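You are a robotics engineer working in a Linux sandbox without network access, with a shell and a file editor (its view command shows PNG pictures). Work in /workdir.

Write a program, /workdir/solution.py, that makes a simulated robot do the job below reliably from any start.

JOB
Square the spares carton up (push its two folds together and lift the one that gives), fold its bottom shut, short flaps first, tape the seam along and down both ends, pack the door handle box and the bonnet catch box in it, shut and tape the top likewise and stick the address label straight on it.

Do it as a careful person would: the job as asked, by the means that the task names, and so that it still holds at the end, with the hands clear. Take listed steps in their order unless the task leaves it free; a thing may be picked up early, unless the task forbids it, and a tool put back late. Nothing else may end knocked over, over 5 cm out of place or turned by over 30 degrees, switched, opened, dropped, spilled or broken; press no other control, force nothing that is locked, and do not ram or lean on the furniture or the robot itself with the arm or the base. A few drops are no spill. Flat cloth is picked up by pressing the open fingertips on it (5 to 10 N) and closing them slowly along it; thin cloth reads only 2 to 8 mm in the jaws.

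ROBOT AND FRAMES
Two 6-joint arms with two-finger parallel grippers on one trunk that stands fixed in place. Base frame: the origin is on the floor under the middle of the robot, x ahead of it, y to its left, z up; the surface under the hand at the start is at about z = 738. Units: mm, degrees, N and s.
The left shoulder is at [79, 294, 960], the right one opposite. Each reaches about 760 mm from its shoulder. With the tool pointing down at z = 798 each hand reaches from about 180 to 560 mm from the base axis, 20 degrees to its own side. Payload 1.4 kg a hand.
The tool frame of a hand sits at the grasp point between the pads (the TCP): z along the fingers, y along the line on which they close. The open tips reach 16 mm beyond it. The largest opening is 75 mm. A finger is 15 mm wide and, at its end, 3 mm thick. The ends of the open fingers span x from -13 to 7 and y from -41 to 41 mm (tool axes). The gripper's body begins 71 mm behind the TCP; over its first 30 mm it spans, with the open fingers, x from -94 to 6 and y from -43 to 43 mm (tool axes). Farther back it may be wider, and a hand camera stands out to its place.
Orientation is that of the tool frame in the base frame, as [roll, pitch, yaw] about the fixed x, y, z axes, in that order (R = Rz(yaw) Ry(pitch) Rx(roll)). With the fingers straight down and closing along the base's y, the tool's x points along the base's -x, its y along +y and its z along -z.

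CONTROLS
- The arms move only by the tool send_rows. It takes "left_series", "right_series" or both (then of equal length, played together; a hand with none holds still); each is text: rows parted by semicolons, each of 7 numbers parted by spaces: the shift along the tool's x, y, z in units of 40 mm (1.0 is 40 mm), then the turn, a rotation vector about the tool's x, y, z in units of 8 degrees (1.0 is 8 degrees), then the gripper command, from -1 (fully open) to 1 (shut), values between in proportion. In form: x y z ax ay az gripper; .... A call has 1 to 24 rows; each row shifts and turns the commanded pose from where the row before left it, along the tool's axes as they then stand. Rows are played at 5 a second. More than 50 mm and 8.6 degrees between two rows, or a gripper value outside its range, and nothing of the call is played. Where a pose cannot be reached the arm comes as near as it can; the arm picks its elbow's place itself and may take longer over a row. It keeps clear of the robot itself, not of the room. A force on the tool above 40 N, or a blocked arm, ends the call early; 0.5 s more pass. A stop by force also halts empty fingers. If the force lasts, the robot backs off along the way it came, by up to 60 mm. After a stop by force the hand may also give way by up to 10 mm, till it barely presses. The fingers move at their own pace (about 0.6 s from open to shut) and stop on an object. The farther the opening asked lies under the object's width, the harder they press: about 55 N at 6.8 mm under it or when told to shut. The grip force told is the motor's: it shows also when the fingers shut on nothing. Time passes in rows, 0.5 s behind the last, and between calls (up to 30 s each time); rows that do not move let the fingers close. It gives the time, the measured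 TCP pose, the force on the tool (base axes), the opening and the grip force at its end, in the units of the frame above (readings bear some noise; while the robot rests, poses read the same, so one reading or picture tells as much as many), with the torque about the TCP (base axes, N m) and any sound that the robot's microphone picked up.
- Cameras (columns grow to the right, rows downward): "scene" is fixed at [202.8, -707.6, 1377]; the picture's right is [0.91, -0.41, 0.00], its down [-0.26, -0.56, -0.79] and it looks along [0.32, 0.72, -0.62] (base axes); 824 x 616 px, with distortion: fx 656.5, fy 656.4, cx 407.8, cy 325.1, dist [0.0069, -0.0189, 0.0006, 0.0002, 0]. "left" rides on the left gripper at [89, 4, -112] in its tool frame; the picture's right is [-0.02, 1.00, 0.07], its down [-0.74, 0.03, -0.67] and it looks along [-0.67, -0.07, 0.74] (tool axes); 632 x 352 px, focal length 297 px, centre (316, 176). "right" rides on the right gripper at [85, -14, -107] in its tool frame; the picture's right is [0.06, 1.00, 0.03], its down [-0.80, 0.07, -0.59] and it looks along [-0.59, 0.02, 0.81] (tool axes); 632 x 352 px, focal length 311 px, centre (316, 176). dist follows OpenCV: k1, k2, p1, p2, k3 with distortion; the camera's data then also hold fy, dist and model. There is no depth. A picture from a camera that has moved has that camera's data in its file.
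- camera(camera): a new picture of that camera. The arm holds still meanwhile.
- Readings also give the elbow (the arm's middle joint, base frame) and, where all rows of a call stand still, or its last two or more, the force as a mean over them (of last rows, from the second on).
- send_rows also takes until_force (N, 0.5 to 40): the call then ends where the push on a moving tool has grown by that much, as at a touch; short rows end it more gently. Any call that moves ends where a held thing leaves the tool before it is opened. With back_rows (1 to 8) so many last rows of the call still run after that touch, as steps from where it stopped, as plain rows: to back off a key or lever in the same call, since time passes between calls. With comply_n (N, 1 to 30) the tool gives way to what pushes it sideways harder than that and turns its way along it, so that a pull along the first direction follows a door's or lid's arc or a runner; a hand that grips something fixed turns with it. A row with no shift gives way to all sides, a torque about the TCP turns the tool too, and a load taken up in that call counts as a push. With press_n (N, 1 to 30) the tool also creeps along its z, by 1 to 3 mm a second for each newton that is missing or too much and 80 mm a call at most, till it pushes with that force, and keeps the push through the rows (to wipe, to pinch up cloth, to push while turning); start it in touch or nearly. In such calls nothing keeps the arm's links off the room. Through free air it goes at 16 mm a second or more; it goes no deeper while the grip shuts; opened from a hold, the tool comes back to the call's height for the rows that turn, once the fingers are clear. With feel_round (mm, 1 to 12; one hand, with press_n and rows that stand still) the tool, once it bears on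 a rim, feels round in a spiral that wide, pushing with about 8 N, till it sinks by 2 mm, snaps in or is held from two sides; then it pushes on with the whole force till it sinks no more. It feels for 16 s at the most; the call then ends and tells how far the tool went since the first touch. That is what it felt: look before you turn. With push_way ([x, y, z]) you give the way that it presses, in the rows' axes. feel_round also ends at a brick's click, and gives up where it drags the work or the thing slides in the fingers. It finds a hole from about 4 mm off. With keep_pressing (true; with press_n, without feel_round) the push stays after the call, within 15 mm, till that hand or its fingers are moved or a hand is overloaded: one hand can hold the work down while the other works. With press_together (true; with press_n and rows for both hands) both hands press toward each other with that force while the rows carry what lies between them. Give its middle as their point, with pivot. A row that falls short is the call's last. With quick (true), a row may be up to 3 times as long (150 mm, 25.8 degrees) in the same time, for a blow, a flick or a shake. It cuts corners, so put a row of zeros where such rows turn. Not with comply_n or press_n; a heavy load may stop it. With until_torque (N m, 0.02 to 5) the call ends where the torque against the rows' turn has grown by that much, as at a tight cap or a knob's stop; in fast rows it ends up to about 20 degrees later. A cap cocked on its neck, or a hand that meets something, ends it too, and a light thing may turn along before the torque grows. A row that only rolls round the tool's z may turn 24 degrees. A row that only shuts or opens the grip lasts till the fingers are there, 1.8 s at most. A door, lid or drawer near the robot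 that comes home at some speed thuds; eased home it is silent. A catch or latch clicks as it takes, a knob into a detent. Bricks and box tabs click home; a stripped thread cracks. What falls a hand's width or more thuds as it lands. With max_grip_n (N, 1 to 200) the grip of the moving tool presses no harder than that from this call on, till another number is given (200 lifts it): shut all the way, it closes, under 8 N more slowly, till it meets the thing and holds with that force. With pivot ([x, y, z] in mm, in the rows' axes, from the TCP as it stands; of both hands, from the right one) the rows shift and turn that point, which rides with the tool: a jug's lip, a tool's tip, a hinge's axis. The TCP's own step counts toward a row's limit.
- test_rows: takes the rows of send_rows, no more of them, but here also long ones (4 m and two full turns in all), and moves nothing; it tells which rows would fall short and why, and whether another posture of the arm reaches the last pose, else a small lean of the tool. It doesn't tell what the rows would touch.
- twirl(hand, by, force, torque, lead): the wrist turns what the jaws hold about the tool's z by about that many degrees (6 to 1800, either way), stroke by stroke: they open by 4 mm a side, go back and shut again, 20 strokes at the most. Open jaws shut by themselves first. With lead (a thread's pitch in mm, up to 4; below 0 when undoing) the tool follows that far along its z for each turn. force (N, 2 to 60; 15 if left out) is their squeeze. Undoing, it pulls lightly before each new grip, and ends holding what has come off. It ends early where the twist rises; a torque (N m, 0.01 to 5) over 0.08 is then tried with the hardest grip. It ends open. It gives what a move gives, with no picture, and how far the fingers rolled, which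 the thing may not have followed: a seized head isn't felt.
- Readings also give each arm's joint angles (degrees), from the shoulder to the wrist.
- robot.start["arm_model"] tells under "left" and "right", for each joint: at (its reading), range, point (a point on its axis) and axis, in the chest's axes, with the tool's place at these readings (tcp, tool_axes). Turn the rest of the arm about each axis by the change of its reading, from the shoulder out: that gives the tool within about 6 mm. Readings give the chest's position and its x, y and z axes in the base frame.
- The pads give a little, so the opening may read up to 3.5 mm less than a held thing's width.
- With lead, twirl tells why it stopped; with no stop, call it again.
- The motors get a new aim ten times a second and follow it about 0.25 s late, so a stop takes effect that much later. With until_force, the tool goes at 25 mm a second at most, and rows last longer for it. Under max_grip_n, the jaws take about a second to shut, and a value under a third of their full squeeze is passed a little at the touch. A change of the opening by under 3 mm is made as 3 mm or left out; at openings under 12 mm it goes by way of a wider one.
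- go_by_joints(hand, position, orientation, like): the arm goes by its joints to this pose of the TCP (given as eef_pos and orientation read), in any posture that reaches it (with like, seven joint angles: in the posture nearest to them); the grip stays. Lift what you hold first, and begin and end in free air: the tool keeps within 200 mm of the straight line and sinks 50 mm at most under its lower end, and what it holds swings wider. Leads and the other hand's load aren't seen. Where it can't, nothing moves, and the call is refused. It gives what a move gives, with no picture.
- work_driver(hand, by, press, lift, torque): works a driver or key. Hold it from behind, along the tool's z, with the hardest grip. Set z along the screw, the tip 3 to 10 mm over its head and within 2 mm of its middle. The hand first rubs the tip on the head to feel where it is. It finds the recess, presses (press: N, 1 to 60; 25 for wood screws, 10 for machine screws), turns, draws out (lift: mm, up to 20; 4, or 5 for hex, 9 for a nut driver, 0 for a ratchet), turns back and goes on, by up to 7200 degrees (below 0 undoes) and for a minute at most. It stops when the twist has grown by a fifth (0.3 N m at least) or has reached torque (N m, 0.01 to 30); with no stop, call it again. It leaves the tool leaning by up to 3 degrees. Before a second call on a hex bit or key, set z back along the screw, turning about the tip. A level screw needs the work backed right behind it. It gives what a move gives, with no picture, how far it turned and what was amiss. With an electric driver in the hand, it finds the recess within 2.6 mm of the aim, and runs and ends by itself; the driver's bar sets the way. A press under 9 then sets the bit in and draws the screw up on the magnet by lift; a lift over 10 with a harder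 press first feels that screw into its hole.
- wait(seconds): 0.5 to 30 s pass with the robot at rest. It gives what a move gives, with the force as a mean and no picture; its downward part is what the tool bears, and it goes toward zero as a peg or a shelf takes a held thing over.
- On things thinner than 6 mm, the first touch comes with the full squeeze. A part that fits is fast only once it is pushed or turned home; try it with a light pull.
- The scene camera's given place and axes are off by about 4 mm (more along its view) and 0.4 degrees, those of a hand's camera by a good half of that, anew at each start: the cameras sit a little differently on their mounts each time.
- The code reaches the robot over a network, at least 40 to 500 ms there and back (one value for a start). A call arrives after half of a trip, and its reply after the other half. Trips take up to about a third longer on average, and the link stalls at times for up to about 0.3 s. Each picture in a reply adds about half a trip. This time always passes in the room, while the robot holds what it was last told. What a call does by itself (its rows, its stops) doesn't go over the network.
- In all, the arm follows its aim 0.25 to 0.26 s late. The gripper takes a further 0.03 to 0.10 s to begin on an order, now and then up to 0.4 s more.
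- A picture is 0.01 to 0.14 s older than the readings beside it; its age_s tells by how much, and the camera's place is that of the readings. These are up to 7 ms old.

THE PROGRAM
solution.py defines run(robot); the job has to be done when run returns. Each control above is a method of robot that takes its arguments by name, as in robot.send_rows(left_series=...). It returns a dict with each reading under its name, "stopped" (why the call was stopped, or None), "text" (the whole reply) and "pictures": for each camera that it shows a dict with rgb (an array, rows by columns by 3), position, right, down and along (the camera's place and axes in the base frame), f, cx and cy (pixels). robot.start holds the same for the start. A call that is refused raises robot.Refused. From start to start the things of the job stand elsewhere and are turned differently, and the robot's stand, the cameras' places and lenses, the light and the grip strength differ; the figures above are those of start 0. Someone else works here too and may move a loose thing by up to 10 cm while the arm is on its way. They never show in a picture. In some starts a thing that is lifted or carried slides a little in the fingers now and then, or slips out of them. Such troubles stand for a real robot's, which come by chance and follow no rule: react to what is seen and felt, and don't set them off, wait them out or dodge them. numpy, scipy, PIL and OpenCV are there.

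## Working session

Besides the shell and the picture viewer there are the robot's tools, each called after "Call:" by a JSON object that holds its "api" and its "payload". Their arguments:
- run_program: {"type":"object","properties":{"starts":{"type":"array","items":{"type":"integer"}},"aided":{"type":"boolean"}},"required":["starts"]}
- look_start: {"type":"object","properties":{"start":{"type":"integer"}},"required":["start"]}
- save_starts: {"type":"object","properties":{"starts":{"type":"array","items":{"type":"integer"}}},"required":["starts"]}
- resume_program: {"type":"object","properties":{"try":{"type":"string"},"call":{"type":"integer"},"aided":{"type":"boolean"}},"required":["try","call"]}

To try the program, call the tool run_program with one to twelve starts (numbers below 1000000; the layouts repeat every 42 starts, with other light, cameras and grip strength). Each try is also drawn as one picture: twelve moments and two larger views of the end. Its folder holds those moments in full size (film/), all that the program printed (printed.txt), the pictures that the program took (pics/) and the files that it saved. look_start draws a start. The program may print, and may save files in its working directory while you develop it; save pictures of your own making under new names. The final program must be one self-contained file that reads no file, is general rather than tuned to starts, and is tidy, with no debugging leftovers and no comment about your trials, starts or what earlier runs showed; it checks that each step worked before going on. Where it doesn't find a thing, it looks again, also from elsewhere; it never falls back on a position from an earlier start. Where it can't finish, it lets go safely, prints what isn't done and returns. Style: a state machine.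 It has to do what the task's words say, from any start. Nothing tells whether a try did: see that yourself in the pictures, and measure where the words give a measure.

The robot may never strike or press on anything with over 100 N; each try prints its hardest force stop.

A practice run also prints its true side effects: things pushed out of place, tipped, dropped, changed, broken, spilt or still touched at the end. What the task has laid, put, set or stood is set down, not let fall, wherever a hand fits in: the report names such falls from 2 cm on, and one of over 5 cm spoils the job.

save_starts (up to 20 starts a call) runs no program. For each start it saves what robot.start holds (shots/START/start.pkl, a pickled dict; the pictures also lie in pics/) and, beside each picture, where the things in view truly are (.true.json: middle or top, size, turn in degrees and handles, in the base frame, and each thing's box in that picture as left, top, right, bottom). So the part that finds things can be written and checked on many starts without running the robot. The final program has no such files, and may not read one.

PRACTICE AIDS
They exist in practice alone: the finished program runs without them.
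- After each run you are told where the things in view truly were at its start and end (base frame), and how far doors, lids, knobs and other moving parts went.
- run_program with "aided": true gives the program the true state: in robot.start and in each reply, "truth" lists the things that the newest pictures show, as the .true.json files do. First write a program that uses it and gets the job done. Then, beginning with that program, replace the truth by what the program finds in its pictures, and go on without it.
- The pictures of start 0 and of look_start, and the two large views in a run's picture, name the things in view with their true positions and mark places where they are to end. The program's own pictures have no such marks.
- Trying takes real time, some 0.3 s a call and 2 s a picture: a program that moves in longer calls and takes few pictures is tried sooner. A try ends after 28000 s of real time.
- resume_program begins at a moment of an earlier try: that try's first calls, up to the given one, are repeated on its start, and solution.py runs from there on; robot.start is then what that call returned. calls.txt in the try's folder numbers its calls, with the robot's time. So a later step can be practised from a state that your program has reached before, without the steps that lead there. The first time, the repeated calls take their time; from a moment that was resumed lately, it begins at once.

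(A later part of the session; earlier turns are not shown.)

View /workdir/runs/104_start461/film.png

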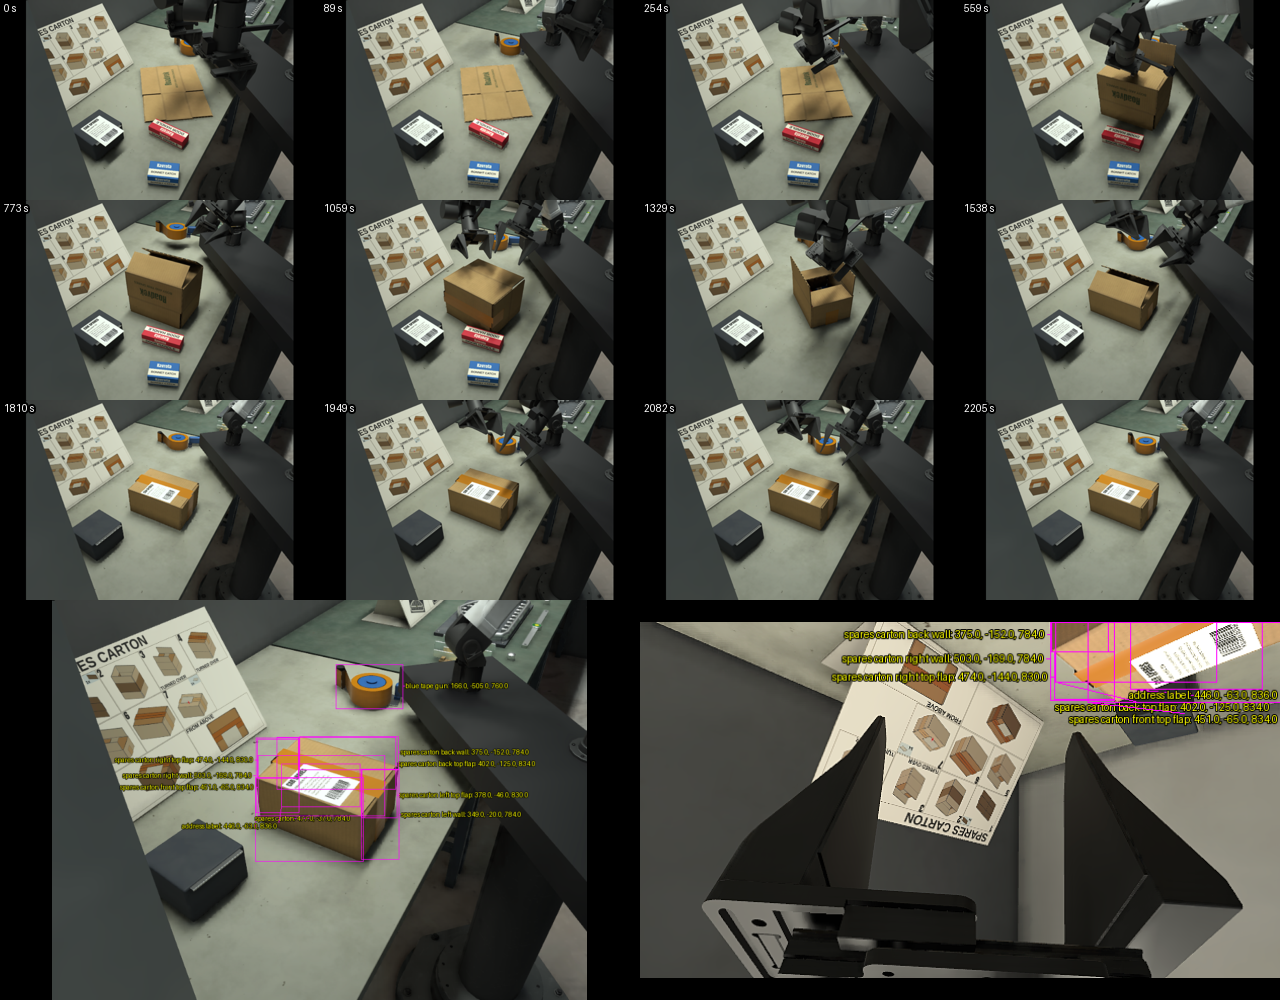

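```bash
cd /workdir && sed -n 560,1100p src/job.py
```

```text
            raise Trouble(f"the {thing.name} was not found")

        self.look_around()
        spots = self.eyes.calibrate(self.views, self.features)
        views, taken, self.bench = self.views[-47:], [], None
        find(self.carton, views, z=6)
        self.bench = Bench(views, self.carton.z)
        taken += self.bench.beyond()
        for thing in (self.gun, self.feeder):
            find(thing, views, z=6)
            taken += thing.blocks()
        self.bench.level_with([self.carton, self.gun, self.feeder])
        views = [view.without([self.gun, self.feeder]) for view in views]
        for box in self.boxes:
            find(box, views, length=8)
        self.leaflet = Leaflet(spots, self.bench)
        self.views, self.features = [], []
        return "note_gun"

    def note_gun(self):
        """Takes a close look at how the gun lies, for it is to be put back so."""
        self.locate(self.gun, ["right"])
        self.gun_place = self.gun.frame
        return "lay_out"

    def squares_at(self, frame, margin, movable):
        """Whether the flat carton can be squared and stood up from a pose."""
        carton, room = copy.copy(self.carton), self.room(self.carton, *movable)
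        carton.put(frame)
        tube = copy.copy(carton)
        tube.open_to(85)
        steps = [(hand, partial(squaring_way, carton, hand), SQUARING) for hand in HANDS]
        steps.append(("left", partial(standing_way, tube, self.stands["short"]), STANDING))
        return room_for(patch((-205, -60), (205, 60)), frame, self.bench.beyond()) > 10 and all(
            self.best_room(*step, room, 20) > margin for step in steps)

    def path_to_square(self, movable, margin):
        """The poses by which the flat carton comes to where it can be squared, if there are any."""
        start, fixed = self.carton.frame, self.blocks(self.carton, *movable)
        if self.squares_at(start, max(margin - 9, 0), movable):
            return [start]
        goals = self.bench.places(range(380, 500, 20), range(-330, -50, 30), range(-110, -79, 10))
        for goal, bow in itertools.product(sorted(goals, key=partial(effort, start)), (0, 40, 80)):
            aside = -bow * self.bench.frame[:3, 0]
            path = [shifted(blend(start, goal, t), aside * min(1, 5 * t, 5 - 5 * t))
                    for t in np.linspace(0, 1, 16)]
            gaps = room_for(patch((-182, -127), (182, 127)), np.array(path), fixed)
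            if gaps.min() >= min(10, gaps[0] - 3) and self.squares_at(goal, margin, movable):
                return path
        return None

    def lay_out(self):
        """Clears the work place and draws the flat carton to where both hands reach."""
        carton, boxes = self.carton, self.movable
        self.stands = self.stands or {work: self.stand_for(work, [*boxes, self.gun]) for work in STANDS}
        for margin, movable in itertools.product((18, 10, 4), (boxes, [*boxes, self.gun])):
            if path := self.path_to_square(movable, margin):
                zones = [block(frame, (-182, -127, 0), (182, 127, 100)) for frame in path]
                with suppress(NoRoom):
                    if self.gun in movable:
                        places = self.gun_places(TAKING_UP, zones + [block(path[-1], (0, -100, 0), (305, 100, 100))])
                        self.carry(self.gun, ["right"], GUN_GRIPS, places, self.locate(self.gun, ["right"]))
                    break
        else:
            raise Trouble("there is no room to square the carton")
        zones += [block(path[-1], (-240, -30, 0), (240, 30, 100))]
        zones += [block(frame, *GROUND[work]) for work, frame in self.stands.items()]
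        for box in sorted(boxes, key=lambda box: box.x):
            try:
                if room_for(box.outline(), box.frame, zones) < 0:
                    self.park(box, zones, "left")
            except NoRoom:
                boxes.remove(box)
                self.stands = {}
                return "lay_out"
        self.locate(carton)
        if effort(path[0], carton.frame) > 20:
            return "lay_out"
        if len(path) == 1:
            return "square"
        self.draw_flat([frame for frame in path if apart(frame, path[0])[1] < 55])
        self.locate(carton)
        return "lay_out"

    def draw_flat(self, path):
        """Draws the flat carton through some poses, with a hand near each of two opposite edges."""
        across = rot(Z, -heading(path[len(path) // 2][:3, 0])) @ Y
        for left, right in (20, 0), (0, 0), (0, 20), (-20, -20):
            spots = {"left": rot(Z, left) @ across * (145, 95, 0) + 12 * Z,
                     "right": rot(Z, right) @ across * -95 + 13 * Z}
            with suppress(NoRoom):
                tracks = {hand: [apply(frame, spots[hand]) for frame in path] for hand in HANDS}
                self.drag(self.carton, tracks, left=4, right=5)
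                return self.carton.put(path[-1])
        raise NoRoom("the hands have no room to draw the carton nearer")

    def square(self):
        """Pushes the folds together, lifts the one that gives and folds it well past square."""
        carton = self.carton
        ways = self.plan_both(
            partial(squaring_way, carton), SQUARING, lambda hand, side, tilt, twist:
            abs(tilt - (48 if hand == "left" else 39)) + abs(twist + 15 * OUTWARD[hand]) / 5)
        self.begin(ways, right=10)
        self.along(ways, 1, 2, 6)
        self.along(ways, 2, 5, 3)
        self.along(ways, 5, 10)
        tips = [apply(arm.place, TIP) for arm in self.arms.values()]
        if carton.skew < 20 and not 312 < math.dist(*tips) < 348:
            self.rig.follow(8, 5, **{hand: [way[5][0], way[0]] for hand, way in ways.items()})
            raise Trouble("the fold did not give")
        self.along(ways, 10, OVERFOLDED)
        self.rig.wait(10)
        self.along(ways, OVERFOLDED, None, 10)
        carton.open_to(85.0)
        self.locate(carton)
        if carton.skew < 72:
            raise Trouble("the carton did not stay square")
        self.done.add("square the carton")
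        return "stand_up"

    def stand_up(self):
        """Stands the lying carton up, with the end that faces the robot uppermost."""
        def room(frame):
            with self.carton_at(frame):
                return self.best_room("left", partial(standing_way, carton, goal), STANDING, self.room(carton), 40)

        carton, rig, goal = self.carton, self.rig, self.stand_for("short")
        if room(carton.frame) < -1:
            frames = self.bench.places(range(360, 500, 20), range(-260, 21, 30), (-100, -90, -80))
            frames = frames[(room_for(patch((-115, -130), (115, 130)), frames, self.blocks(carton)) > 10)
                            & (effort(carton.frame, frames) > 25)]
            self.slide(first_good([*sorted(frames, key=partial(effort, carton.frame)), carton.frame], room, 12))
        ways = {"left": self.plan("left", partial(standing_way, carton, goal), STANDING, [carton],
                                  cost=lambda side, lean, turn: (abs(lean + 35) + turn) / 3, opening=40)}
        self.begin(ways, left=60)
        self.along(ways, 1, 2, 12)
        self.arms["left"].opening = 20
        self.along(ways, 2, 3)
        rig.jaws(left=0)
        if not 1 < self.arms["left"].width < 9:
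            raise Trouble("the flap is not in the jaws")
        self.along(ways, 3, -2, 12)
        carton.lying = False
        carton.put(goal)
        rig.jaws(left=60)
        self.along(ways, -2, None, 12)
        if carton.lower:
            return "check_turn"
        self.locate_either_way()
        if carton.lying:
            raise Trouble("the carton does not stand")
        return "fold_short"

    def fold_short(self):
        """Holds the tube square by its short flaps, and folds them in so far that they stay down."""
        carton, rig = self.carton, self.rig
        self.slide(self.stand_for("short"))
        carton.skew = 90.0
        rests = {hand: getattr(carton, hand) for hand in HANDS}
        gripping = [hand for hand in HANDS if rests[hand] <= UPRIGHT]
        first, second = sorted(HANDS, key=lambda hand: max(rests[hand], UPRIGHT))
        ways = self.plan_both(partial(folding_way, carton), FOLDING,
                              lambda hand, side, tilt, lean: tilt + abs(lean) / 3)
        self.begin(ways, **{hand: 60 if hand in gripping else FOLDING_OPENING for hand in HANDS})
        self.along(ways, 1, 3)
        carton.folded.update(HANDS)
        for hand in reversed(gripping):
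            rig.jaws(**{hand: 0})
        for hand, end, between in ((first, 10, ways[first][13:]), (second, 8, ways[first][18:13:-1])):
            rig.jaws(**{hand: FOLDING_OPENING})
            rig.bend(hand, ways[hand][3:end], -carton.hinge(hand)[:3, 1])
            rig.follow(12, **{first: between})
        self.along(ways, 7, 12)
        rig.wait(14)
        self.along(ways, 12, 16, 10)
        carton.left = carton.right = 85.0
        self.locate(carton)
        if min(carton.left, carton.right) < 66:
            raise Trouble("the short flaps do not stay down")
        return "fold_long"

    def fold_long(self):
        """Folds the long flaps in over the short ones."""
        carton, rig = self.carton, self.rig
        self.slide(self.stand_for("long"))
        if max(carton.back, carton.front) < 28 and min(carton.left, carton.right) < 58:
            return "fold_short"
        if carton.back < 28:
            hinge = carton.hinge("back")
            ways = {"left": self.plan("left", partial(tucking_way, hinge), TUCKING, [carton]),
                    "right": self.plan("right", partial(pinning_way, hinge), PINNING, [carton])}
            self.begin(ways, left=40, right=75)
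            self.along(ways, 1, 2, 12)
            rig.jaws(left=0)
            carton.folded.add("back")
            rig.go(8, right=ways["right"][2])
            rig.follow(8, 4, left=ways["left"][2:5])
            rig.wait(10)
            rig.go(left=ways["left"][5])
            rig.jaws(left=40)
            rig.go(12, left=ways["left"][6], right=ways["right"][0])
            carton.back = 35.0
            self.locate(carton)
        self.crease()
        self.locate(carton)
        if min(carton.back, carton.front) < 42:
            raise Trouble("the long flaps do not stay down")
        self.done.add(f"fold the {self.end}")
        return "take_gun"

    def take_gun(self):
        """Places the carton for taping and takes the gun up, which may have to be turned first."""
        gun = self.gun
        self.slide(self.stand_for("tape"))
        if min(self.carton.back, self.carton.front) < 33:
            return "fold_long"
        views = self.locate(gun, ["right"])
        if self.room_at_gun(gun.frame[None], TAKING_UP).max() > 4:
            self.pick("right", gun, TAPING_GRIP, views)
            return "tape"
        self.move_gun(self.gun_places(TAKING_UP), views)
        return "take_gun"

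    def fetch_gun(self):
        """Lays the gun, which has fallen, on its plate again and clear of the work."""
        gun = self.gun
        if gun.propped:
            self.move_gun(self.spare_places(), self.locate(gun, ["right"]))
        elif gun.lie % 180:
            self.move_gun([place @ leaning_over(gun) for place in self.gun_places(
                from_above(leaning_over(gun), gun_grips(gun)))], self.locate(gun, ["right"]))
        elif gun.lie:
            self.flip_gun(self.locate(gun, ["right"]))
        else:
            self.move_gun(self.gun_places(TAKING_UP), self.locate(gun, ["right"]))
            if not gun.fallen:
                return "recover"
        gun.fallen = True
        self.locate_fallen(gun)
        return "fetch_gun"

    def sight_roller(self):
        """Looks how the gun now sits in the jaws."""
        arm = self.arms["right"]
        held, arm.held = HeldGun(arm.place, arm.grip), ()
        firm = held.sight(*self.eyes.look("left"))
        arm.take(self.gun, held.grip)
        if not firm:
            raise Trouble("the tape gun has shifted in the jaws")

    def tape(self):
        """Holds the flaps shut and tapes up the far end, along the seam and down the near end."""
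        carton, rig, gun_hand = self.carton, self.rig, self.arms["right"]

        def stations(path):
            return taping_way(carton.top, gun_hand.grip, path)

        self.locate(carton, ["left"])
        shut = {"left": self.plan("left", partial(shutting_way, carton.top), SHUTTING, [carton], opening=70)}
        self.begin(shut, left=70)
        rig.go(12, right=shifted(gun_hand.aim, 40 * Z))
        self.travel("right", stations(TAPE_APPROACH)[0])
        rig.settle("right")
        self.sight_roller()
        press = {"left": self.plan("left", partial(steadying_way, carton.top), PRESSING, [carton], ample=30,
                                   cost=lambda bearing, tilt, roll: tilt / 3,
                                   other=self.gun_sweep(carton.top, gun_hand.grip))}
        self.along(shut, 1, 5)
        if self.arms["left"].lag[2] < -20:
            raise Trouble("the flaps do not shut")
        ajar, carton.back, carton.front = carton.back, 90.0, 90.0
        rig.track("right", stations(TAPE_APPROACH[1:]))
        rig.sounds = ""
        rig.track("right", stations(TAPE_START))
        carton.put(carton.frame @ pose(np.clip(5.5 - gun_hand.lag @ carton.frame[:3, 0], -9, 9) * X))
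        rig.track("right", stations(TAPE_UP))
        for hop in (18, 22, 26):
            rig.track("right", stations([(106, hop, 84, 0.2), (99, 12.5, 85, 2)]))
            if gun_hand.lag @ carton.frame[:3, 0] > -4:
                break
        rig.track("right", stations(TAPE_ON))
        if "rip" not in rig.sounds:
            carton.back = carton.front = ajar
            raise Trouble("the tape did not take")
        gun_hand.take(self.gun, pose((gun_hand.lag[2] - 2) * X) @ gun_hand.grip)
        self.along(shut, 5, None, 12)
        self.rest("left")
        rig.track("right", stations(TAPE_ALONG))
        self.begin(press)
        self.along(press, 1, None)
        rig.track("right", stations(TAPE_DOWN + TAPE_CUT))
        rig.follow(10, 4, right=stations(TAPE_LEAVE))
        rig.follow(12, left=press["left"][::-1])
        with suppress(NoRoom):
            self.rest("left")
        self.put_down("right", self.gun.frame)
        return "check_tape"

    def check_tape(self):
        """Looks at the seam and at both ends; where tape is missing, it is taped again."""
        carton = self.carton
        views = self.locate(carton)
        if carton.back + carton.front < 144:
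            return "take_gun"
        for aside, (hand, end) in itertools.product((-100, -40, -160), OUTWARD.items()):
            if not np.all(carton.tape_contrast(views)[1 + end] > 0.07):
                target, place = apply(carton.top, [(109 * end, 0, -40), (295 * end, aside, 115)])
                with suppress(NoRoom):
                    views += self.eyes.look_at(hand, target, place, self.room())
        bare = max(np.count_nonzero(contrast < 0.07) for contrast in carton.tape_contrast(views))
        if bare < 2:
            self.done.add(f"tape the {self.end}")
        elif self.visits["check_tape", len(self.packed)] < 4:
            raise Trouble("the tape does not cover the seam")
        return "make_way" if self.packed else "turn"

    def turn(self):
        """Turns the carton over on to its taped bottom."""
        carton = self.carton
        self.slide(self.stand_for("turn"))
        aside = min(10 + 11 * self.visits["turn", 0], 54)
        ways = self.plan_both(partial(turning_way, carton, aside), CLAMPING, clamping_cost)
        self.begin(ways)
        self.along(ways, 1, 8)
        self.rig.wait(2)
        self.along(ways, 8, None)
        carton.put(carton.frame @ pose(30 * Y))
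        return "check_turn"

    def feel_top(self, height):
        """Presses a fingertip down from a height over the carton, and tells at which it stops."""
        make = partial(dragging_way, "left", [apply(self.carton.frame, vec(0, 22, height))], 6)
        ways = {"left": self.plan("left", make, DRAGGING, [self.carton],
                                  cost=lambda pitch, roll: abs(pitch - 10) + abs(roll))}
        self.begin(ways)
        self.rig.settle("left")
        self.along(ways, 1, 3)
        sunk = self.arms["left"].lag[2]
        self.along(ways, 3, None)
        return height - sunk

    def check_turn(self):
        """Feels which way up the carton has come down, for its outline is much the same each way."""
        carton = self.carton
        carton.lying = False
        carton.set_flaps(upper=0.0, lower=90)
        self.locate(carton)
        if self.feel_top(183) > 177:
            carton.set_flaps(upper=90.0, lower=0)
            self.locate(carton)
            return "turn"
        if self.feel_top(160) > 153:
            carton.lying = True
            carton.put(carton.frame @ pose(45 * Y))
            self.locate(carton)
            return "stand_up"
        return "pack"

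    def free_stands(self, xs, ys, yaws):
        """Those of some places to which the carton can be slid, the nearest first."""
        carton, frames = self.carton, self.bench.places(xs, ys, yaws)
        frames = frames[(room_for(patch((-120, -90), (120, 90)), frames, self.blocks(carton)) > 0)
                        & (room_for(patch((-85, -55), (85, 55)), frames, self.bench.beyond()) > 0)]
        return [frame for frame in sorted(frames, key=partial(effort, carton.frame))
                if self.room_to_slide(frame) > 7]

    @contextmanager
    def carton_at(self, frame):
        """For planning, takes the carton to stand elsewhere."""
        true_frame = self.carton.frame
        self.carton.put(frame)
        yield
        self.carton.put(true_frame)

    def room_to_pack(self, frame, hand):
        """The room that a hand has to take the next box and pack it, with the carton in a frame."""
        box = self.waiting[0]
        with self.carton_at(frame):
            room = self.grip_room(hand, box, box.frame, box_grips(box)).max() - 2
            if room < 2:
                return room
            return min(room, self.best_room(hand, partial(packing_way, self.carton, box, not self.packed), PACKING,
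                                            self.room(self.carton), box.girth) - 5)

    def arrange(self):
        """Slides the carton to where a hand can pack the next box, or else moves the box too."""
        carton = self.carton
        frames = self.free_stands(range(350, 441, 30), range(-230, 11, 40), (-50, -75)) + [carton.frame]
        choice = first_good(list(itertools.product(frames, HANDS)), lambda choice: self.room_to_pack(*choice), 10)
        if self.room_to_pack(*choice) > 5 and effort(carton.frame, choice[0]) > 20:
            self.slide(choice[0])
            return "pack"
        self.slide(min(frames, key=lambda frame: max(frame[1, 3], -215)))
        try:
            self.park(self.waiting[0], [block(carton.frame, (-160, -90, 0), (160, 90, 100))], "right")
        except NoRoom:
            self.waiting.reverse()
        return "pack"

    def pack(self):
        """Puts the next box into the carton."""
        carton, rig, box = self.carton, self.rig, self.waiting[0]
        views, grips = self.locate(box, [nearer_hand(box)]), box_grips(box)
        if carton.contains(box):
            return "check_pack"
        hand = max(HANDS, key=partial(self.room_to_pack, carton.frame))
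        if self.room_to_pack(carton.frame, hand) < 2:
            return "arrange"
        way = self.plan(hand, partial(packing_way, carton, box, not self.packed), PACKING, [carton], opening=box.girth,
                        cost=lambda end, pitch, lean: (pitch + abs(lean)) / 3)
        grip = first_good(grips, lambda grip: self.grip_room(hand, box, box.frame, grip[None])[0], 7)
        self.pick(hand, box, grip, views)
        self.travel(hand, way[0])
        rig.settle(hand)
        rig.follow(10, 5, **{hand: way[1:-1] + [(way[-1], -3.5 * Z)]})
        if self.arms[hand].lag[2] < -22:
            raise Trouble(f"the {box.name} does not go down into the carton")
        box.put(way[-1] @ inv(self.arms[hand].grip))
        box.fallen = False
        self.arms[hand].take(None)
        self.arms[hand].push = -2 * Z
        rig.jaws(**{hand: self.arms[hand].width + 10})
        rig.follow(12, 5, **{hand: way[::-1]})
        return "check_pack"

    def check_pack(self):
        """Looks whether the box lies in the carton."""
        carton, box = self.carton, self.waiting[0]
        if not any(self.find_in([view], box) and carton.contains(box) for view in self.locate(carton)[:-1]):
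            box.fallen = True
            raise Trouble(f"the {box.name} is not seen in the carton")
        if box.fallen and not self.packed and apply(inv(carton.frame) @ box.frame, box.outline())[:, 1].min() < 12:
            return "sweep"
        self.packed.append(self.waiting.pop(0))
        self.done.add(f"pack the {box.name}")
        return "pack" if self.waiting else "fold_short"

    def sweep(self):
        """Pushes the first box, which has fallen into the carton, aside to make room for the second."""
        carton, box = self.carton, self.waiting[0]
        make, box.fallen = partial(sweeping_way, carton, box), False
        hand = max(HANDS, key=lambda hand: self.best_room(hand, make, PACKING, self.room(carton)))
        ways = {hand: self.plan(hand, make, PACKING, [carton], cost=lambda end, pitch, lean: (pitch + abs(lean)) / 3)}
        self.begin(ways)
        self.rig.settle(hand)
        self.along(ways, 1, None, 10)
        return "check_pack"

    def label_way(self, side, pitch, slant):
        return (peeling_way(self.feeder, label_grip(side, pitch, slant))
                + labelling_way(self.carton.top, side, slant))

    def label_room(self):
        return self.room(self.feeder) + Thing.blocks(self.feeder)

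    def make_way(self):
        """Slides the carton to where it lets the left hand come at the label nearly level."""
        def merit(frame):
            with self.carton_at(frame):
                return self.best_room("left", self.label_way, (EITHER, (14, 22), PEELING[2]),
                                      self.label_room())

        self.carton.set_flaps(upper=90.0, lower=90)
        self.locate(self.feeder, ["left"])
        frames = self.free_stands((380, 410, 440), range(-230, -100, 40), (-75, -58, -41))
        self.slide(first_good([self.carton.frame, *frames], merit, 7))
        return "peel"

    def peel(self):
        """Peels the label off the feeder. It may be too thin to show in the jaws' opening."""
        rig, arm = self.rig, self.arms["left"]
        self.carton.set_flaps(upper=90.0, lower=90)
        self.rest("right")
        self.locate(self.feeder, ["left"])
        rig.jaws(left=0)
        empty = arm.width
        self.label_hold = rig.choose("left", self.label_way, PEELING, self.label_room(), ample=7,
                                     cost=lambda side, pitch, slant: pitch + abs(slant) / 3)
        way = self.label_way(*self.label_hold)
        self.begin({"left": way}, left=32)
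        rig.go(8, left=way[1])
        rig.settle("left")
        rig.follow(4, left=way[2:4])
        rig.jaws(left=0)
        rig.follow(6, left=way[4:8])
        arm.held, self.feeder.loaded = [(0, 0, 16, 5), (0, 0, 60, 45), (0, 0, 100, 45)], False
        self.travel("left", way[8])
        if arm.width < empty + 0.05 and any(map(self.feeder.shows_label, self.eyes.look("scene"))):
            arm.held, self.feeder.loaded = (), True
            raise Trouble("the label is still on the feeder")
        return "label"

    def label(self):
        """Lays the label along the seam and presses it on."""
        carton, rig, arm = self.carton, self.rig, self.arms["left"]
        way = self.label_way(*self.label_hold)
        self.travel("left", way[8])
        arm.held = arm.held[:1]
        rig.settle("left")
        rig.follow(5, left=way[9:11])
        for along in (40, 0, -45):
            dab = {"right": self.plan("right", partial(pressing_way, carton.top, (along, 35), 8),
                                      PRESSING, [carton], other=arm.balls(), ample=20)}
            self.begin(dab)
            self.along(dab, 1, None)
            if along > 0:
                rig.jaws(left=10)
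                arm.take(None)
                rig.go(5, left=way[11])
                self.rest("left")
            rig.follow(12, right=dab["right"][::-1])
        return "check_label"

    def check_label(self):
        """Looks whether the label lies straight on its flap."""
        label = Label()
        self.rest("right")
        views = self.locate(self.carton)
        label.put(self.carton.top @ pose(36 * Y))
        aim = label.frame
        label.fit(views)
        if label.likeness(views) < 0.4 or apart(aim, label.frame)[0] > 35:
            raise Trouble("the label is not on the carton")
        if apart(aim, label.frame)[1] < 10:
            self.done.add("stick the label on straight")
        return "clear"

    def clear(self):
        """Puts the gun back as it was found and takes the hands away."""
        views = self.locate(self.gun, ["right"])
        far, turned = apart(self.gun_place, self.gun.frame)
        if far > 30 or turned > 15:
            places = [blend(self.gun_place, self.gun.frame, part) for part in (0, 0.1, 0.2)]
            self.carry(self.gun, ["right"], GUN_GRIPS, places, views)
            return "clear"
        self.done.add("put the tape gun back")
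        for hand in HANDS:
            self.rest(hand)
        return None

    def recover(self):
```

```bash
cd /workdir && wc -l runs/104_start461/calls.txt && grep -n -i "stop" runs/104_start461/calls.txt | cut -c1-300 | head; tail -5 runs/104_start461/calls.txt | cut -c1-250; ls runs/104_start461/pics | wc -l;  ls runs/104_start461/pics | grep png | tail -30
```

```text
1074 runs/104_start461/calls.txt
1070 2194.5 s send_rows
1071 2196.8 s send_rows
1072 2197.6 s go_by_joints
1073 2200.7 s send_rows
1074 2204.8 s send_rows
368
778_right.png
780_scene.png
791_left.png
795_right.png
797_scene.png
800_right.png
806_right.png
814_left.png
816_scene.png
824_left.png
880_left.png
884_right.png
886_scene.png
890_left.png
893_right.png
896_left.png
900_left.png
936_left.png
940_right.png
942_scene.png
945_right.png
951_right.png
973_left.png
977_right.png
979_scene.png
982_right.png
989_left.png
993_right.png
995_scene.png
998_right.png
```

```bash
cd /workdir && sed -n 935,1030p runs/104_start461/calls.txt | cut -c1-160 | paste - - - | column -t; cat tools/nolog.py; cat tools/snap.py; ls shots | tr '\n' ' '
```

```text
"""rebuilds a Job from the pictures of a final-build run (needs shots/N/start.pkl)"""
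exec(open('/workdir/tools/snap.py').read())
def rebuilt(d,upto):
    d=rundir(d); R=_A(); R.start=pickle.load(open('/workdir/shots/%s/start.pkl'%d.split('start')[-1],'rb')); J=Job(R); V={}
    fs=sorted((int(os.path.basename(f).split('_')[0]),f) for f in glob.glob(d+'/pics/*.png'))
    for n,f in fs:
        if not 0<n<=upto: continue
        c=f[:-4].split('_')[-1]; P=json.load(open(f[:-4]+'.json')); P['rgb']=cv2.imread(f)[:,:,::-1]
        if len(V)<47:
            for h in HANDS: J.arms[h].read_joints=HOME[h]; J.arms[h].width=0
        if c in HANDS:
            T=pose(P['position'],axes(P['along'],P['right']))@inv(J.eyes.mounts[c])
            J.arms[c].read({c+'_orientation':Rotation.from_matrix(T[:3,:3]).as_euler('xyz',degrees=True),c+'_eef_pos':T[:3,3],c+'_width':75*(len(V)>43 or 20<len(V)<26),c+'_joint angles':[0]*7})
        V[n]=View(c,P,J.arms); V[n].number=n
    J.views=list(V.values())[:47]; J.features=[features_of(v) for v in J.views]; J.look_around=lambda:None; J.survey(); del J.look_around
    for v in list(V.values())[47:]: v.develop(J.eyes.calibration,J.eyes.casts[v.camera])
    return J,V
"""J=job('059',k): the Job of a snapshot (k=None: end), offline"""
import sys,pickle,glob,os,time
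exec(open('/workdir/tools/off.py').read())
for _n in ('ways','job'): exec(compile(open('/workdir/src/%s.py'%_n).read(),'/workdir/src/%s.py'%_n,'exec'))
_h=open('/workdir/src/hooks.py').read(); exec(_h[_h.index('def _thaw'):_h.index('class _Rec')])
def job(d,k=None):
    L=pickle.load(open(rundir(d)+'/log.pkl','rb')); J=_thaw(L['end'] if k is None else L['snaps'][k][2],None,{})
    vars(J.carton).setdefault('folded',{s for s in SIDES if getattr(J.carton,s)>30}); return J
def why(J,hand,T,blocks,opening=0,held=()):
    q,m=J.arms[hand].solve(T); b=arm_balls(hand,q,opening,held); g=np.array([gaps_to_blocks(b,[k]) for k in blocks+TRUNK])[:,1:-4]; i,j=np.unravel_index(g.argmin(),g.shape)
    return 'q %s margin %.0f gap %.0f block %d/%d ball %d'%(q.round(),m,g.min(),i,len(blocks),j+1)
def trace(d,k,t0,t1,frame='frame',least=0):
    """tips in the carton frame of snapshot k, with true wall/flap angles"""
    J=job(d,k); L=pickle.load(open(rundir(d)+'/log.pkl','rb')); C=getattr(J.carton,frame) if isinstance(frame,str) else frame
    for n,kw,r in L['calls']:
        H=[h for h in HANDS if h+'_series' in kw]
        if t0<=r.get('clock',0)<=t1 and H and max(np.linalg.norm(r[h+'_force']) for h in H)>least:
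            for h in H: J.arms[h].read(r)
            print(r['clock'],*['%s%d %s F%s'%(h[0],kw[h+'_series'].count(';')+1,apply(inv(C)@J.arms[h].place,J.arms[h].point).round().astype(int),(vec(*r[h+'_force'])@C[:3,:3]).round().astype(int)) for h in H],' '.join('%s%.0f'%(''.join(w[0] for w in t['name'].split()[2:4]),t['now']) for t in r.get('truth') or [] if 'now' in t and abs(t['now'])>2 and 'back wall' not in t['name'] and 'right wall' not in t['name'] and not (J.carton.lower and 'bottom' in t['name'])),r.get('heard') or '',tipped(r,C))
def grid(ims,cols=3,w=421):
    ims=[cv2.resize(i,(w,w*352//632),interpolation=cv2.INTER_AREA) for i in ims]; ims+=[0*ims[0]]*(-len(ims)%cols)
    cv2.imwrite('/workdir/v/a.png',np.vstack([np.hstack(ims[i:i+cols]) for i in range(0,len(ims),cols)]))
def seen(d,nos,things=()): return [draw(v,things) for v in developed(d+'$',nos)[1].values()]
np.set_printoptions(precision=1,suppress=True,linewidth=170)
def tipped(r,C):
    for t in r.get('truth') or []:
        if t['name'].endswith(' wall'):
            w=-unit(t['axis'])@C[:3,:3]; return 'T%s'%np.degrees(np.arcsin(w[:2]*np.sign(w[2]))).round().astype(int) if .5<abs(w[2])<.9993 else ''
    return ''
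def spans(state,pat='06[1-9]*'):
    for d in sorted(glob.glob('/workdir/runs/'+pat)):
        try: S=pickle.load(open(d+'/log.pkl','rb'))['snaps']
        except Exception: continue
        for k,s in enumerate(S[:-1]):
            if s[0]==state: yield d.split('/')[-1]+'$',k,s[1],S[k+1][1]
def best(J,hand,make,options,room,show=True,**k):
    O=list(itertools.product(*options)); W=np.array([poses_of(make(*o)) for o in O]); r=J.rig.rate(hand,W,room,**k); o=r.argmax()
    each=[J.rig.rate(hand,T[None,None],room,**k)[0] for T in W[o]]; i=int(np.argmin(each))
    if show: print(hand,O[o],'room %.0f at %d:'%(r[o],i),why(J,hand,W[o][i],room,k.get('opening',0)))
    return W[o]
def cmds(d,k,h):
    L=pickle.load(open(rundir(d)+'/log.pkl','rb')); J=job(d,k); T=J.arms[h].command; t0=L['snaps'][k][1]
    for n,kw,r in L['calls']:
        if r.get('clock',0)>t0+.01 and n=='go_by_joints' and kw['hand']==h: T=pose(kw['position'],Rotation.from_euler('xyz',kw['orientation'],degrees=True).as_matrix())
        if r.get('clock',0)>t0+.01 and h+'_series' in kw:
            for row in kw[h+'_series'].split(';'):
                v=np.array(row.split(),float); T=T@pose(v[:3]*40,from_rotvec(v[3:6]*8))
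            J.arms[h].read(r); yield r,T,J.arms[h].reading
def history(d,word):
    L=pickle.load(open(rundir(d)+'/log.pkl','rb')); last={}
    for n,kw,r in L['calls']:
        for t in r.get('truth') or []:
            if word in t['name']:
                p=np.array(t['centre'] if 'centre' in t else t['center'])
                if t['name'] not in last or np.linalg.norm(p-last[t['name']])>3: last[t['name']]=p; print(r['clock'],t['name'],p.round(),t.get('turn'),[h for h in HANDS if h+'_series' in kw])
0 1 10 11 12 13 14 15 16 17 18 19 2 20 21 22 23 24 25 26 27 28 29 3 30 31 32 33 34 35 36 37 38 39 4 40 41 42 43 455 5 6 7 8 84 85 9 bash: column: command not found
```

```bash
cd /workdir && cat src/rig.py; grep -n "GUN_GRIPS\|def gun_grip\|TAKING_UP\|TAPING_GRIP" -A3 src/ways.py | head -70
```

```text
# ---------------------------------------------------------------- moving the arms
# A way is a list of stations. A station is a true tool pose, or such a pose and the force
# with which the tool is to push there; the soft joints are sent that much beyond the pose.

NO_PUSH = np.zeros(3)
TRUNK = [block(np.eye(4), (-200, -438, 0), (168, 438, 860)),
         block(np.eye(4), (-100, -50, 0), (10, 50, 2000))]


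class Trouble(Exception):
    """A step cannot go on as planned."""


class NoRoom(Trouble):
    """A move was not begun, because it is out of reach or something is in its way."""


def other_hand(hand):
    return HANDS[hand == "left"]


def with_push(station):
    return station if isinstance(station, tuple) else (station, NO_PUSH)


def poses_of(way):
    return np.array([with_push(station)[0] for station in way])


class Arm:
    """One arm: where it is read, where it truly aims, and what it holds."""

    def __init__(self, hand, reply):
        self.hand = hand
        self.offsets = np.zeros(6)          # true joint angles less the read ones
        self.read_joints, self.push = np.zeros(6), NO_PUSH
        self.take(None)
        self.read(reply)
        self.opening = self.width
        self.rest_here()

    def read(self, reply):
        turn = Rotation.from_euler("xyz", reply[self.hand + "_orientation"], degrees=True)
        self.reading = pose(reply[self.hand + "_eef_pos"], turn.as_matrix())
        q = joints_for(self.hand, self.reading)[0]
        q += droop(self.hand, q, self.load(q, self.push))
        q[0] = np.clip(self.read_joints[0], q[0] - PLAY[0], q[0] + PLAY[0])
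        self.read_joints = q
        self.width, self.posture = reply[self.hand + "_width"], list(reply[self.hand + "_joint angles"])

    def rest_here(self):
        self.command, self.joints = self.reading, self.read_joints + self.offsets
        self.push, self.trim = NO_PUSH, np.zeros(6)

    def take(self, thing, grip=None):
        """Notes what the hand holds, by which grip, and from which point it then pushes."""
        self.thing, self.grip, self.held, self.point = thing, grip, (), TIP
        if thing:
            balls = thing.balls()
            self.held = np.c_[apply(inv(grip), balls[:, :3]), balls[:, 3]]
            self.point = apply(inv(grip), thing.point)

    @property
    def aim(self):
        return link_frames(self.hand, self.joints)[-1]

    @property
    def place(self):
        return link_frames(self.hand, self.read_joints + self.offsets)[-1]

    @property
    def busy(self):
        return len(self.held) > 0 or self.push.any()

    @property
    def holds(self):
        return bool(self.thing) and abs(self.width + 1 - self.thing.girth) < 9

    @property
    def lag(self):
        """From where the point that pushes is, to where it should be."""
        return apply(self.aim, self.point) - apply(self.place, self.point)

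    def balls(self):
        return shunned(arm_balls(self.hand, self.joints, self.width, self.held))

    def sweeps(self, way):
        """The balls of the arm at all stations of a way."""
        q = self.solve(poses_of(way))[0]
        centres, radii = shunned(arm_balls(self.hand, q, self.width, self.held))
        return centres.reshape(-1, 3), np.tile(radii, len(way))

    def solve(self, poses):
        q, margin = joints_for(self.hand, poses)
        read = q - self.offsets
        return q, np.minimum(margin, np.minimum(read - JOINT_LOW, JOINT_HIGH - read).min(-1))

    def takes(self, postures, poses):
        """Whether the arm takes just these postures for their poses, with room to spare."""
        q, margin = self.solve(poses)
        return (np.abs(q - postures).max(-1) < 1) & (margin > 6)

    def load(self, q, push):
        """The motors' torque for a push and for the weight of what is held."""
        tool = link_frames(self.hand, q)[-1]
        torque = jacobian(self.hand, q, apply(tool, self.point))[:, :3] @ push
        if self.thing:
            balance = apply(tool @ inv(self.grip), self.thing.balance)
            torque += jacobian(self.hand, q, balance)[:, 2] * self.thing.weight
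        return torque

    def command_for(self, q, push):
        load = self.load(q, push)
        q = q - self.offsets - droop(self.hand, q, load) + self.trim + np.degrees(load / STIFFNESS)
        return link_frames(self.hand, np.clip(q, JOINT_LOW + 2, JOINT_HIGH - 2))[-1]

    def series(self, commands):
        """The text of the rows that lead from the present command through some others."""
        grip, lines = np.clip(1 - self.opening / 37.5, -1, 1), []
        for a, b in itertools.pairwise([self.command, *commands]):
            step = inv(a) @ b
            numbers = [*step[:3, 3] / 40, *to_rotvec(step[:3, :3]) / 8, grip]
            lines.append(" ".join(f"{n:.5f}" for n in numbers))
        return "; ".join(lines)


class Rig:
    """Plans and plays the moves of both arms."""

    def __init__(self, robot):
        self.robot = robot
        self.arms = {hand: Arm(hand, robot.start) for hand in HANDS}
        self.sounds = ""

    def note(self, reply):
        for arm in self.arms.values():
            arm.read(reply)
        self.sounds += str(reply.get("heard") or "")

    def wait(self, seconds):
        self.note(self.robot.wait(seconds=seconds))

    def play(self, rows, **options):
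        """Plays rows of (joint angles, push, command) for one hand or both."""
        for first in range(0, len(next(iter(rows.values()))), 24):
            call = {self.arms[hand]: rows[hand][first:first + 24] for hand in rows}
            reply = self.robot.send_rows(**options, **{
                arm.hand + "_series": arm.series([row[2] for row in call[arm]]) for arm in call})
            for arm in call:
                arm.joints, arm.push, arm.command = call[arm][-1]
            self.note(reply)
            if reply["stopped"]:
                for arm in call:
                    arm.rest_here()
                raise Trouble(reply["stopped"])
            for hand in rows:
                if f"{hand} hand out of reach" in reply["text"]:
                    self.realign(hand)

    def rows_along(self, legs, step, turn):
        """Cuts legs into rows; a leg gives, for each hand, joint angles and push at t in 0..1."""
        rows = {hand: [] for hand in legs[0]}
        last = {hand: self.arms[hand].command for hand in rows}
        loaded = {hand: self.arms[hand].command_for(*at(0)) for hand, at in legs[0].items()}
        for left in range(round(max(apart(last[hand], loaded[hand])[1] for hand in rows) / 4), 0, -1):
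            for hand, at in legs[0].items():
                last[hand] = blend(last[hand], loaded[hand], 1 / left)
                rows[hand].append((*at(0), last[hand]))
        for leg in legs:
            count = 1
            for hand, at in leg.items():
                point = pose(self.arms[hand].point)
                far, turned = apart(*[self.arms[hand].command_for(*at(t)) @ point for t in (0, 1)])
                count = max(count, math.ceil(max(far / step, turned / turn)))
            while True:
                new = {hand: [(*s, self.arms[hand].command_for(*s))
                              for s in map(at, np.linspace(0, 1, count + 1)[1:])]
                       for hand, at in leg.items()}
                steps = [apart(a, b) for hand in new for a, b in
                         itertools.pairwise([last[hand]] + [row[2] for row in new[hand]])]
                if np.all(np.max(steps, 0) < (48, 8.4)):
                    break
                count += 1 + count // 3
                if count > 300:
                    raise Trouble("the arm cannot follow that way")
            for hand in rows:
                rows[hand] += new[hand]
                last[hand] = new[hand][-1][2]
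        return rows

    def follow(self, step=20, turn=6, **ways):
        """Takes the hands straight from station to station, in step with each other."""
        def line(arm, a, b):
            point = pose(arm.point)

            def at(t):
                q, margin = arm.solve(blend(a[0] @ point, b[0] @ point, t) @ inv(point))
                if margin < -4:
                    raise NoRoom(f"the {arm.hand} hand cannot reach that pose")
                return q, a[1] + t * (b[1] - a[1])
            return at

        legs = [{} for _ in range(max(map(len, ways.values())))]
        for hand, way in ways.items():
            arm = self.arms[hand]
            way = [(arm.aim, arm.push)] + [with_push(s) for s in way + way[-1:] * len(legs)]
            for leg, (a, b) in zip(legs, itertools.pairwise(way)):
                leg[hand] = line(arm, a, b)
        self.play(self.rows_along(legs, step, turn))

    def go(self, step=20, turn=6, **stations):
        self.follow(step, turn, **{hand: [station] for hand, station in stations.items()})

    def jaws(self, squeeze=200, **openings):
        rows = {}
        for hand, opening in openings.items():
            arm = self.arms[hand]
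            arm.opening = opening
            rows[hand] = [(arm.joints, arm.push, arm.command)]
        self.play(rows, max_grip_n=squeeze)

    def settle(self, hand):
        """Takes out, in free air, what friction leaves between aim and place."""
        arm = self.arms[hand]
        arm.trim = arm.trim + np.clip(arm.joints - arm.read_joints - arm.offsets, -2, 2)
        self.go(**{hand: arm.aim})

    def track(self, hand, way):
        """Rolls along a surface, and takes out at each station how far the hand has strayed."""
        arm = self.arms[hand]
        for T, push in way:
            self.go(8, 4, **{hand: (T, push)})
            normal = push / max(np.linalg.norm(push), 0.5)
            given = normal * (arm.lag @ normal)
            if np.linalg.norm(arm.lag - given) > 45:
                raise Trouble(f"the {hand} hand has strayed from its way")
            strayed = arm.solve(shifted(T, -given))[0] - arm.read_joints - arm.offsets
            arm.trim = arm.trim + 0.7 * np.clip(strayed, -2.5, 2.5)

    def realign(self, hand):
        """Makes the robot's commanded pose agree with the one that is kept here."""
        arm = self.arms[hand]
        for arm.command in (arm.command, arm.reading):
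            turn = Rotation.from_matrix(arm.command[:3, :3]).as_euler("xyz", degrees=True)
            with suppress(self.robot.Refused):
                return self.note(self.robot.go_by_joints(
                    hand=hand, position=arm.command[:3, 3].tolist(), orientation=turn.tolist(),
                    like=arm.posture))
        raise Trouble(f"the {hand} hand is at the end of its reach")

    def steer(self, stations, squeeze):
        """Brings what both hands squeeze along a direction on to its place against friction."""
        lead = {hand: np.zeros(3) for hand in stations}
        for _ in range(2):
            miss = {hand: (self.arms[hand].lag - lead[hand]) * (1, 1, 0) for hand in stations}
            common = sum(miss.values()) @ squeeze / 2
            for hand in stations:
                lead[hand] += 0.7 * (miss[hand] + (common - miss[hand] @ squeeze) * squeeze)
            self.go(8, **{hand: (shifted(T, lead[hand]), push) for hand, (T, push) in stations.items()})

    def bend(self, hand, stroke, inward):
        """One hand bends a flap along a stroke, and the other holds against it. Early in the
        stroke, both push harder till they have come as near to each other as they should."""
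        def push_to(stations, extra=0):
            stations = [(T, push + extra * inward) for T, push in stations]
            self.follow(6, 5, **{hand: stations, holder.hand: [
                (hold, down - (push @ inward) * inward) for _, push in stations]})

        pusher, holder = self.arms[hand], self.arms[other_hand(hand)]
        hold, down, more = holder.aim, holder.push * Z, 0
        slack = holder.lag * down.any()
        push_to(stroke[:1])
        for station in stroke[1:4]:
            for _ in range(4):
                push_to([station], more)
                lag = (pusher.lag - holder.lag + slack) @ inward
                more += np.clip(0.08 * (lag + 2), -1.5, 1.5)
                if lag < 5:
                    break
            if lag > 15:
                raise Trouble("a flap does not give")
        push_to(stroke[4:])

    def clearance(self, hand, q, blocks, opening, held, other, touching=False):
        """The least gap of each posture; with touching, the fingertips are left out."""
        balls = arm_balls(hand, q, opening, held)
        gaps = gaps_to_blocks(balls, blocks + TRUNK)
        upper, lower = [(balls[0][..., part, :], balls[1][part])
                        for part in (slice(0, 4), slice(11, None))]
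        gap = np.minimum(gaps[..., 1:-4 if touching else None].min(-1),
                         gap_between(upper, lower) - 10)
        return gap if other is None else np.minimum(gap, gap_between(shunned(balls), other) - 15)

    def rate(self, hand, poses, blocks, opening=0, held=(), other=None):
        """For each row of poses, the least room that it leaves, in mm or in degrees of a joint."""
        q, room = self.arms[hand].solve(poses)
        room = room.min(-1)
        near = room > -5
        if near.any():
            gaps = [self.clearance(hand, some, blocks, opening, held, other, touching=True).min(-1)
                    for some in np.array_split(q[near], 1 + near.sum() // 150)]
            room[near] = np.minimum(room[near], np.concatenate(gaps))
        return room

    def choose(self, hand, make, options, blocks, cost=lambda *option: 0, ample=10, **carried):
        """Of all combinations of options, the one for which make gives the best way."""
        options = list(itertools.product(*options))
        room = self.rate(hand, np.array([poses_of(make(*o)) for o in options]), blocks, **carried)
        merit = 4 * np.minimum(room, ample) + 20 * np.minimum(room, 2) - [cost(*o) for o in options]
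        if room[merit.argmax()] < -3:
            raise NoRoom(f"the {hand} hand has no room for that")
        return options[merit.argmax()]

    def swing(self, hand, postures):
        """Takes an arm straight by its joints through some postures."""
        def line(a, b):
            return {hand: lambda t: (a + t * (b - a), NO_PUSH)}

        arm = self.arms[hand]
        arm.trim = np.zeros(6)
        legs = [line(a, b) for a, b in itertools.pairwise([arm.joints, *postures])]
        self.play(self.rows_along(legs, *((25, 6) if arm.thing else (40, 8))))

    def travel(self, hand, goal, blocks, berth=12):
        """Takes a hand through free air, by way of up to two other postures."""
        arm, other = self.arms[hand], self.arms[other_hand(hand)].balls()
        start, (end, margin) = arm.joints, arm.solve(with_push(goal)[0])
        if margin < -3 or gap_between(arm.sweeps([goal]), other) < 5:
            raise NoRoom(f"the {hand} hand cannot reach that pose")

        def gap(q):
            return self.clearance(hand, q, blocks, max(arm.width, arm.opening), arm.held, other)

        def free(a, b):
            t = np.linspace(0, 1, 4 + int(np.abs(b - a).max() / 2.5))
            gaps = gap(a + t[:, None] * (b - a))
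            ends = np.minimum(gaps[0] - 2 + 40 * t, gaps[-1] + 38 - 40 * t)
            return np.all(gaps >= np.minimum(berth, ends))

        if free(start, end):
            return self.swing(hand, [end])
        random = np.random.default_rng(0)
        vias = (start + (end - start) * np.clip(random.uniform(-0.5, 1.5, (1500, 1)), 0, 1)
                + random.normal(size=(1500, 6)) * random.uniform(4, 35, (1500, 1)))
        vias = np.clip(vias, JOINT_LOW + 14, JOINT_HIGH - 14)
        vias = vias[arm.takes(vias, link_frames(hand, vias)[-1]) & (gap(vias) > 1.6 * berth)]
        vias = vias[np.argsort(sum(np.linalg.norm(vias - q, axis=1) for q in (start, end)))]
        firsts, lasts = [], []
        for via in vias[:400]:
            out, back = free(start, via), free(via, end)
            if out and back:
                return self.swing(hand, [via, end])
            firsts += [via] if out else []
            lasts += [via] if back else []
        for a, b in itertools.product(firsts[:40], lasts[:40]):
            if free(a, b):
                return self.swing(hand, [a, b, end])
        if berth > 3:
            return self.travel(hand, goal, blocks, 3)
        raise NoRoom(f"the {hand} hand finds no free way")
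220:def gun_grip(side, pitch, roll=0, along=-64):
221-    """A hand on the gun's handle, in the gun's frame; with side -1 its camera faces the nose."""
222-    return pose((along, -17, 26), rot(X, roll) @ rot(Y, -pitch) @ TOOL_DOWN @ rot(Z, 90 - 90 * side))
223-
--
225:TAPING_GRIP = gun_grip(-1, 24)
226:GUN_GRIPS = np.array([gun_grip(side, pitch, roll) for roll in (0, 10, -10, 18, -18, 26, -26)
227-                      for pitch in (24, 12, 3, 36, 48, -12, -24) for side in EITHER if pitch > 0 or side < 0])
228:TAKING_UP = np.array([[pose(65 * Z) @ TAPING_GRIP, TAPING_GRIP]])
229-ON_BACK = pose((0, 48, -4))                 # where the handle is when the gun lies plate up
230-
231-
232:def gun_grips(gun):
233-    """The grips on the gun as it lies; on edge, its nose may stand up in the hand's way."""
234-    if gun.lie % 180 == 0:
235:        return ON_BACK @ GUN_GRIPS if gun.lie else GUN_GRIPS
236-    return np.array([pose((26, 7, 55), gun_grip(side, pitch)[:3, :3]) @ pose(-36 * Z, rot(X, roll))
237-                     for roll in (0, 14, -14) for pitch in (15, 30, 0, 45, -12, -25, -40) for side in (-1, 1)
238-                     if gun.lie > 0 or pitch > 5 + 20 * side])
--
334:                      ("right", partial(taping_way, carton.top, TAPING_GRIP, stroke), ())],
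335-             "turn": [(hand, partial(turning_way, carton, 21, hand), CLAMPING) for hand in HANDS]}
336-    return moves[work] + [(hand, partial(sliding_way, carton, carton.frame, hand), CLAMPING) for hand in HANDS]
```

```bash
cd /workdir && sed -n 935,1030p runs/104_start461/calls.txt | cut -c1-100 | paste - - - - ; grep -n "clear" runs/100_start419/out.txt runs/100_start419/printed.txt | head
```

```text
935 1914.3 s send_rows	936 1915.2 s send_rows	937 1916.3 s wait	938 1916.5 s camera
939 1917.7 s wait	940 1917.9 s camera	941 1933.1 s send_rows	942 1934.2 s wait
943 1934.4 s camera	944 1935.8 s send_rows	945 1936.7 s send_rows	946 1938.8 s send_rows
947 1939.7 s go_by_joints	948 1940.8 s send_rows	949 1941.9 s wait	950 1942.0 s camera
951 1946.4 s send_rows	952 1947.6 s wait	953 1947.7 s camera	954 1949.0 s wait
955 1949.1 s camera	956 1963.0 s send_rows	957 1964.1 s wait	958 1964.2 s camera
959 1965.8 s send_rows	960 1966.7 s send_rows	961 1968.7 s send_rows	962 1969.6 s go_by_joints
963 1971.6 s send_rows	964 1972.5 s go_by_joints	965 1973.6 s send_rows	966 1974.8 s wait
967 1974.9 s camera	968 1979.3 s send_rows	969 1980.4 s wait	970 1980.6 s camera
971 1981.8 s wait	972 1982.0 s camera	973 1997.2 s send_rows	974 1998.3 s wait
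975 1998.5 s camera	976 1999.9 s send_rows	977 2000.8 s send_rows	978 2003.1 s send_rows
979 2003.9 s go_by_joints	980 2004.8 s send_rows	981 2006.0 s wait	982 2006.1 s camera
983 2012.0 s send_rows	984 2013.1 s send_rows	985 2014.2 s wait	986 2014.4 s camera
987 2015.6 s wait	988 2015.8 s camera	989 2030.7 s send_rows	990 2031.8 s wait
991 2032.0 s camera	992 2033.5 s send_rows	993 2034.4 s send_rows	994 2036.4 s send_rows
995 2037.3 s go_by_joints	996 2039.4 s send_rows	997 2040.2 s go_by_joints	998 2041.4 s send_rows
999 2042.5 s wait	1000 2042.7 s camera	1001 2047.3 s send_rows	1002 2048.4 s wait
1003 2048.5 s camera	1004 2049.8 s wait	1005 2049.9 s camera	1006 2064.0 s send_rows
1007 2065.2 s wait	1008 2065.4 s camera	1009 2066.9 s send_rows	1010 2067.7 s send_rows
1011 2070.0 s send_rows	1012 2070.9 s go_by_joints	1013 2071.9 s send_rows	1014 2073.0 s wait
1015 2073.3 s camera	1016 2078.9 s send_rows	1017 2080.1 s wait	1018 2080.2 s camera
1019 2081.4 s wait	1020 2081.6 s camera	1021 2097.6 s send_rows	1022 2098.7 s wait
1023 2098.9 s camera	1024 2100.3 s send_rows	1025 2101.2 s send_rows	1026 2103.5 s send_rows
1027 2104.4 s go_by_joints	1028 2106.6 s send_rows	1029 2107.5 s go_by_joints	1030 2108.7 s send_rows
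runs/100_start419/out.txt:146:35 clear t2000 cpu347
runs/100_start419/out.txt:149:36 clear t2032 cpu348
```

Call:
{"api": "save_starts", "payload": {"starts": [461]}}

```text
shots/461: start.pkl, pics/000_scene.true.json, pics/000_right.true.json, pics/000_left.true.json
```

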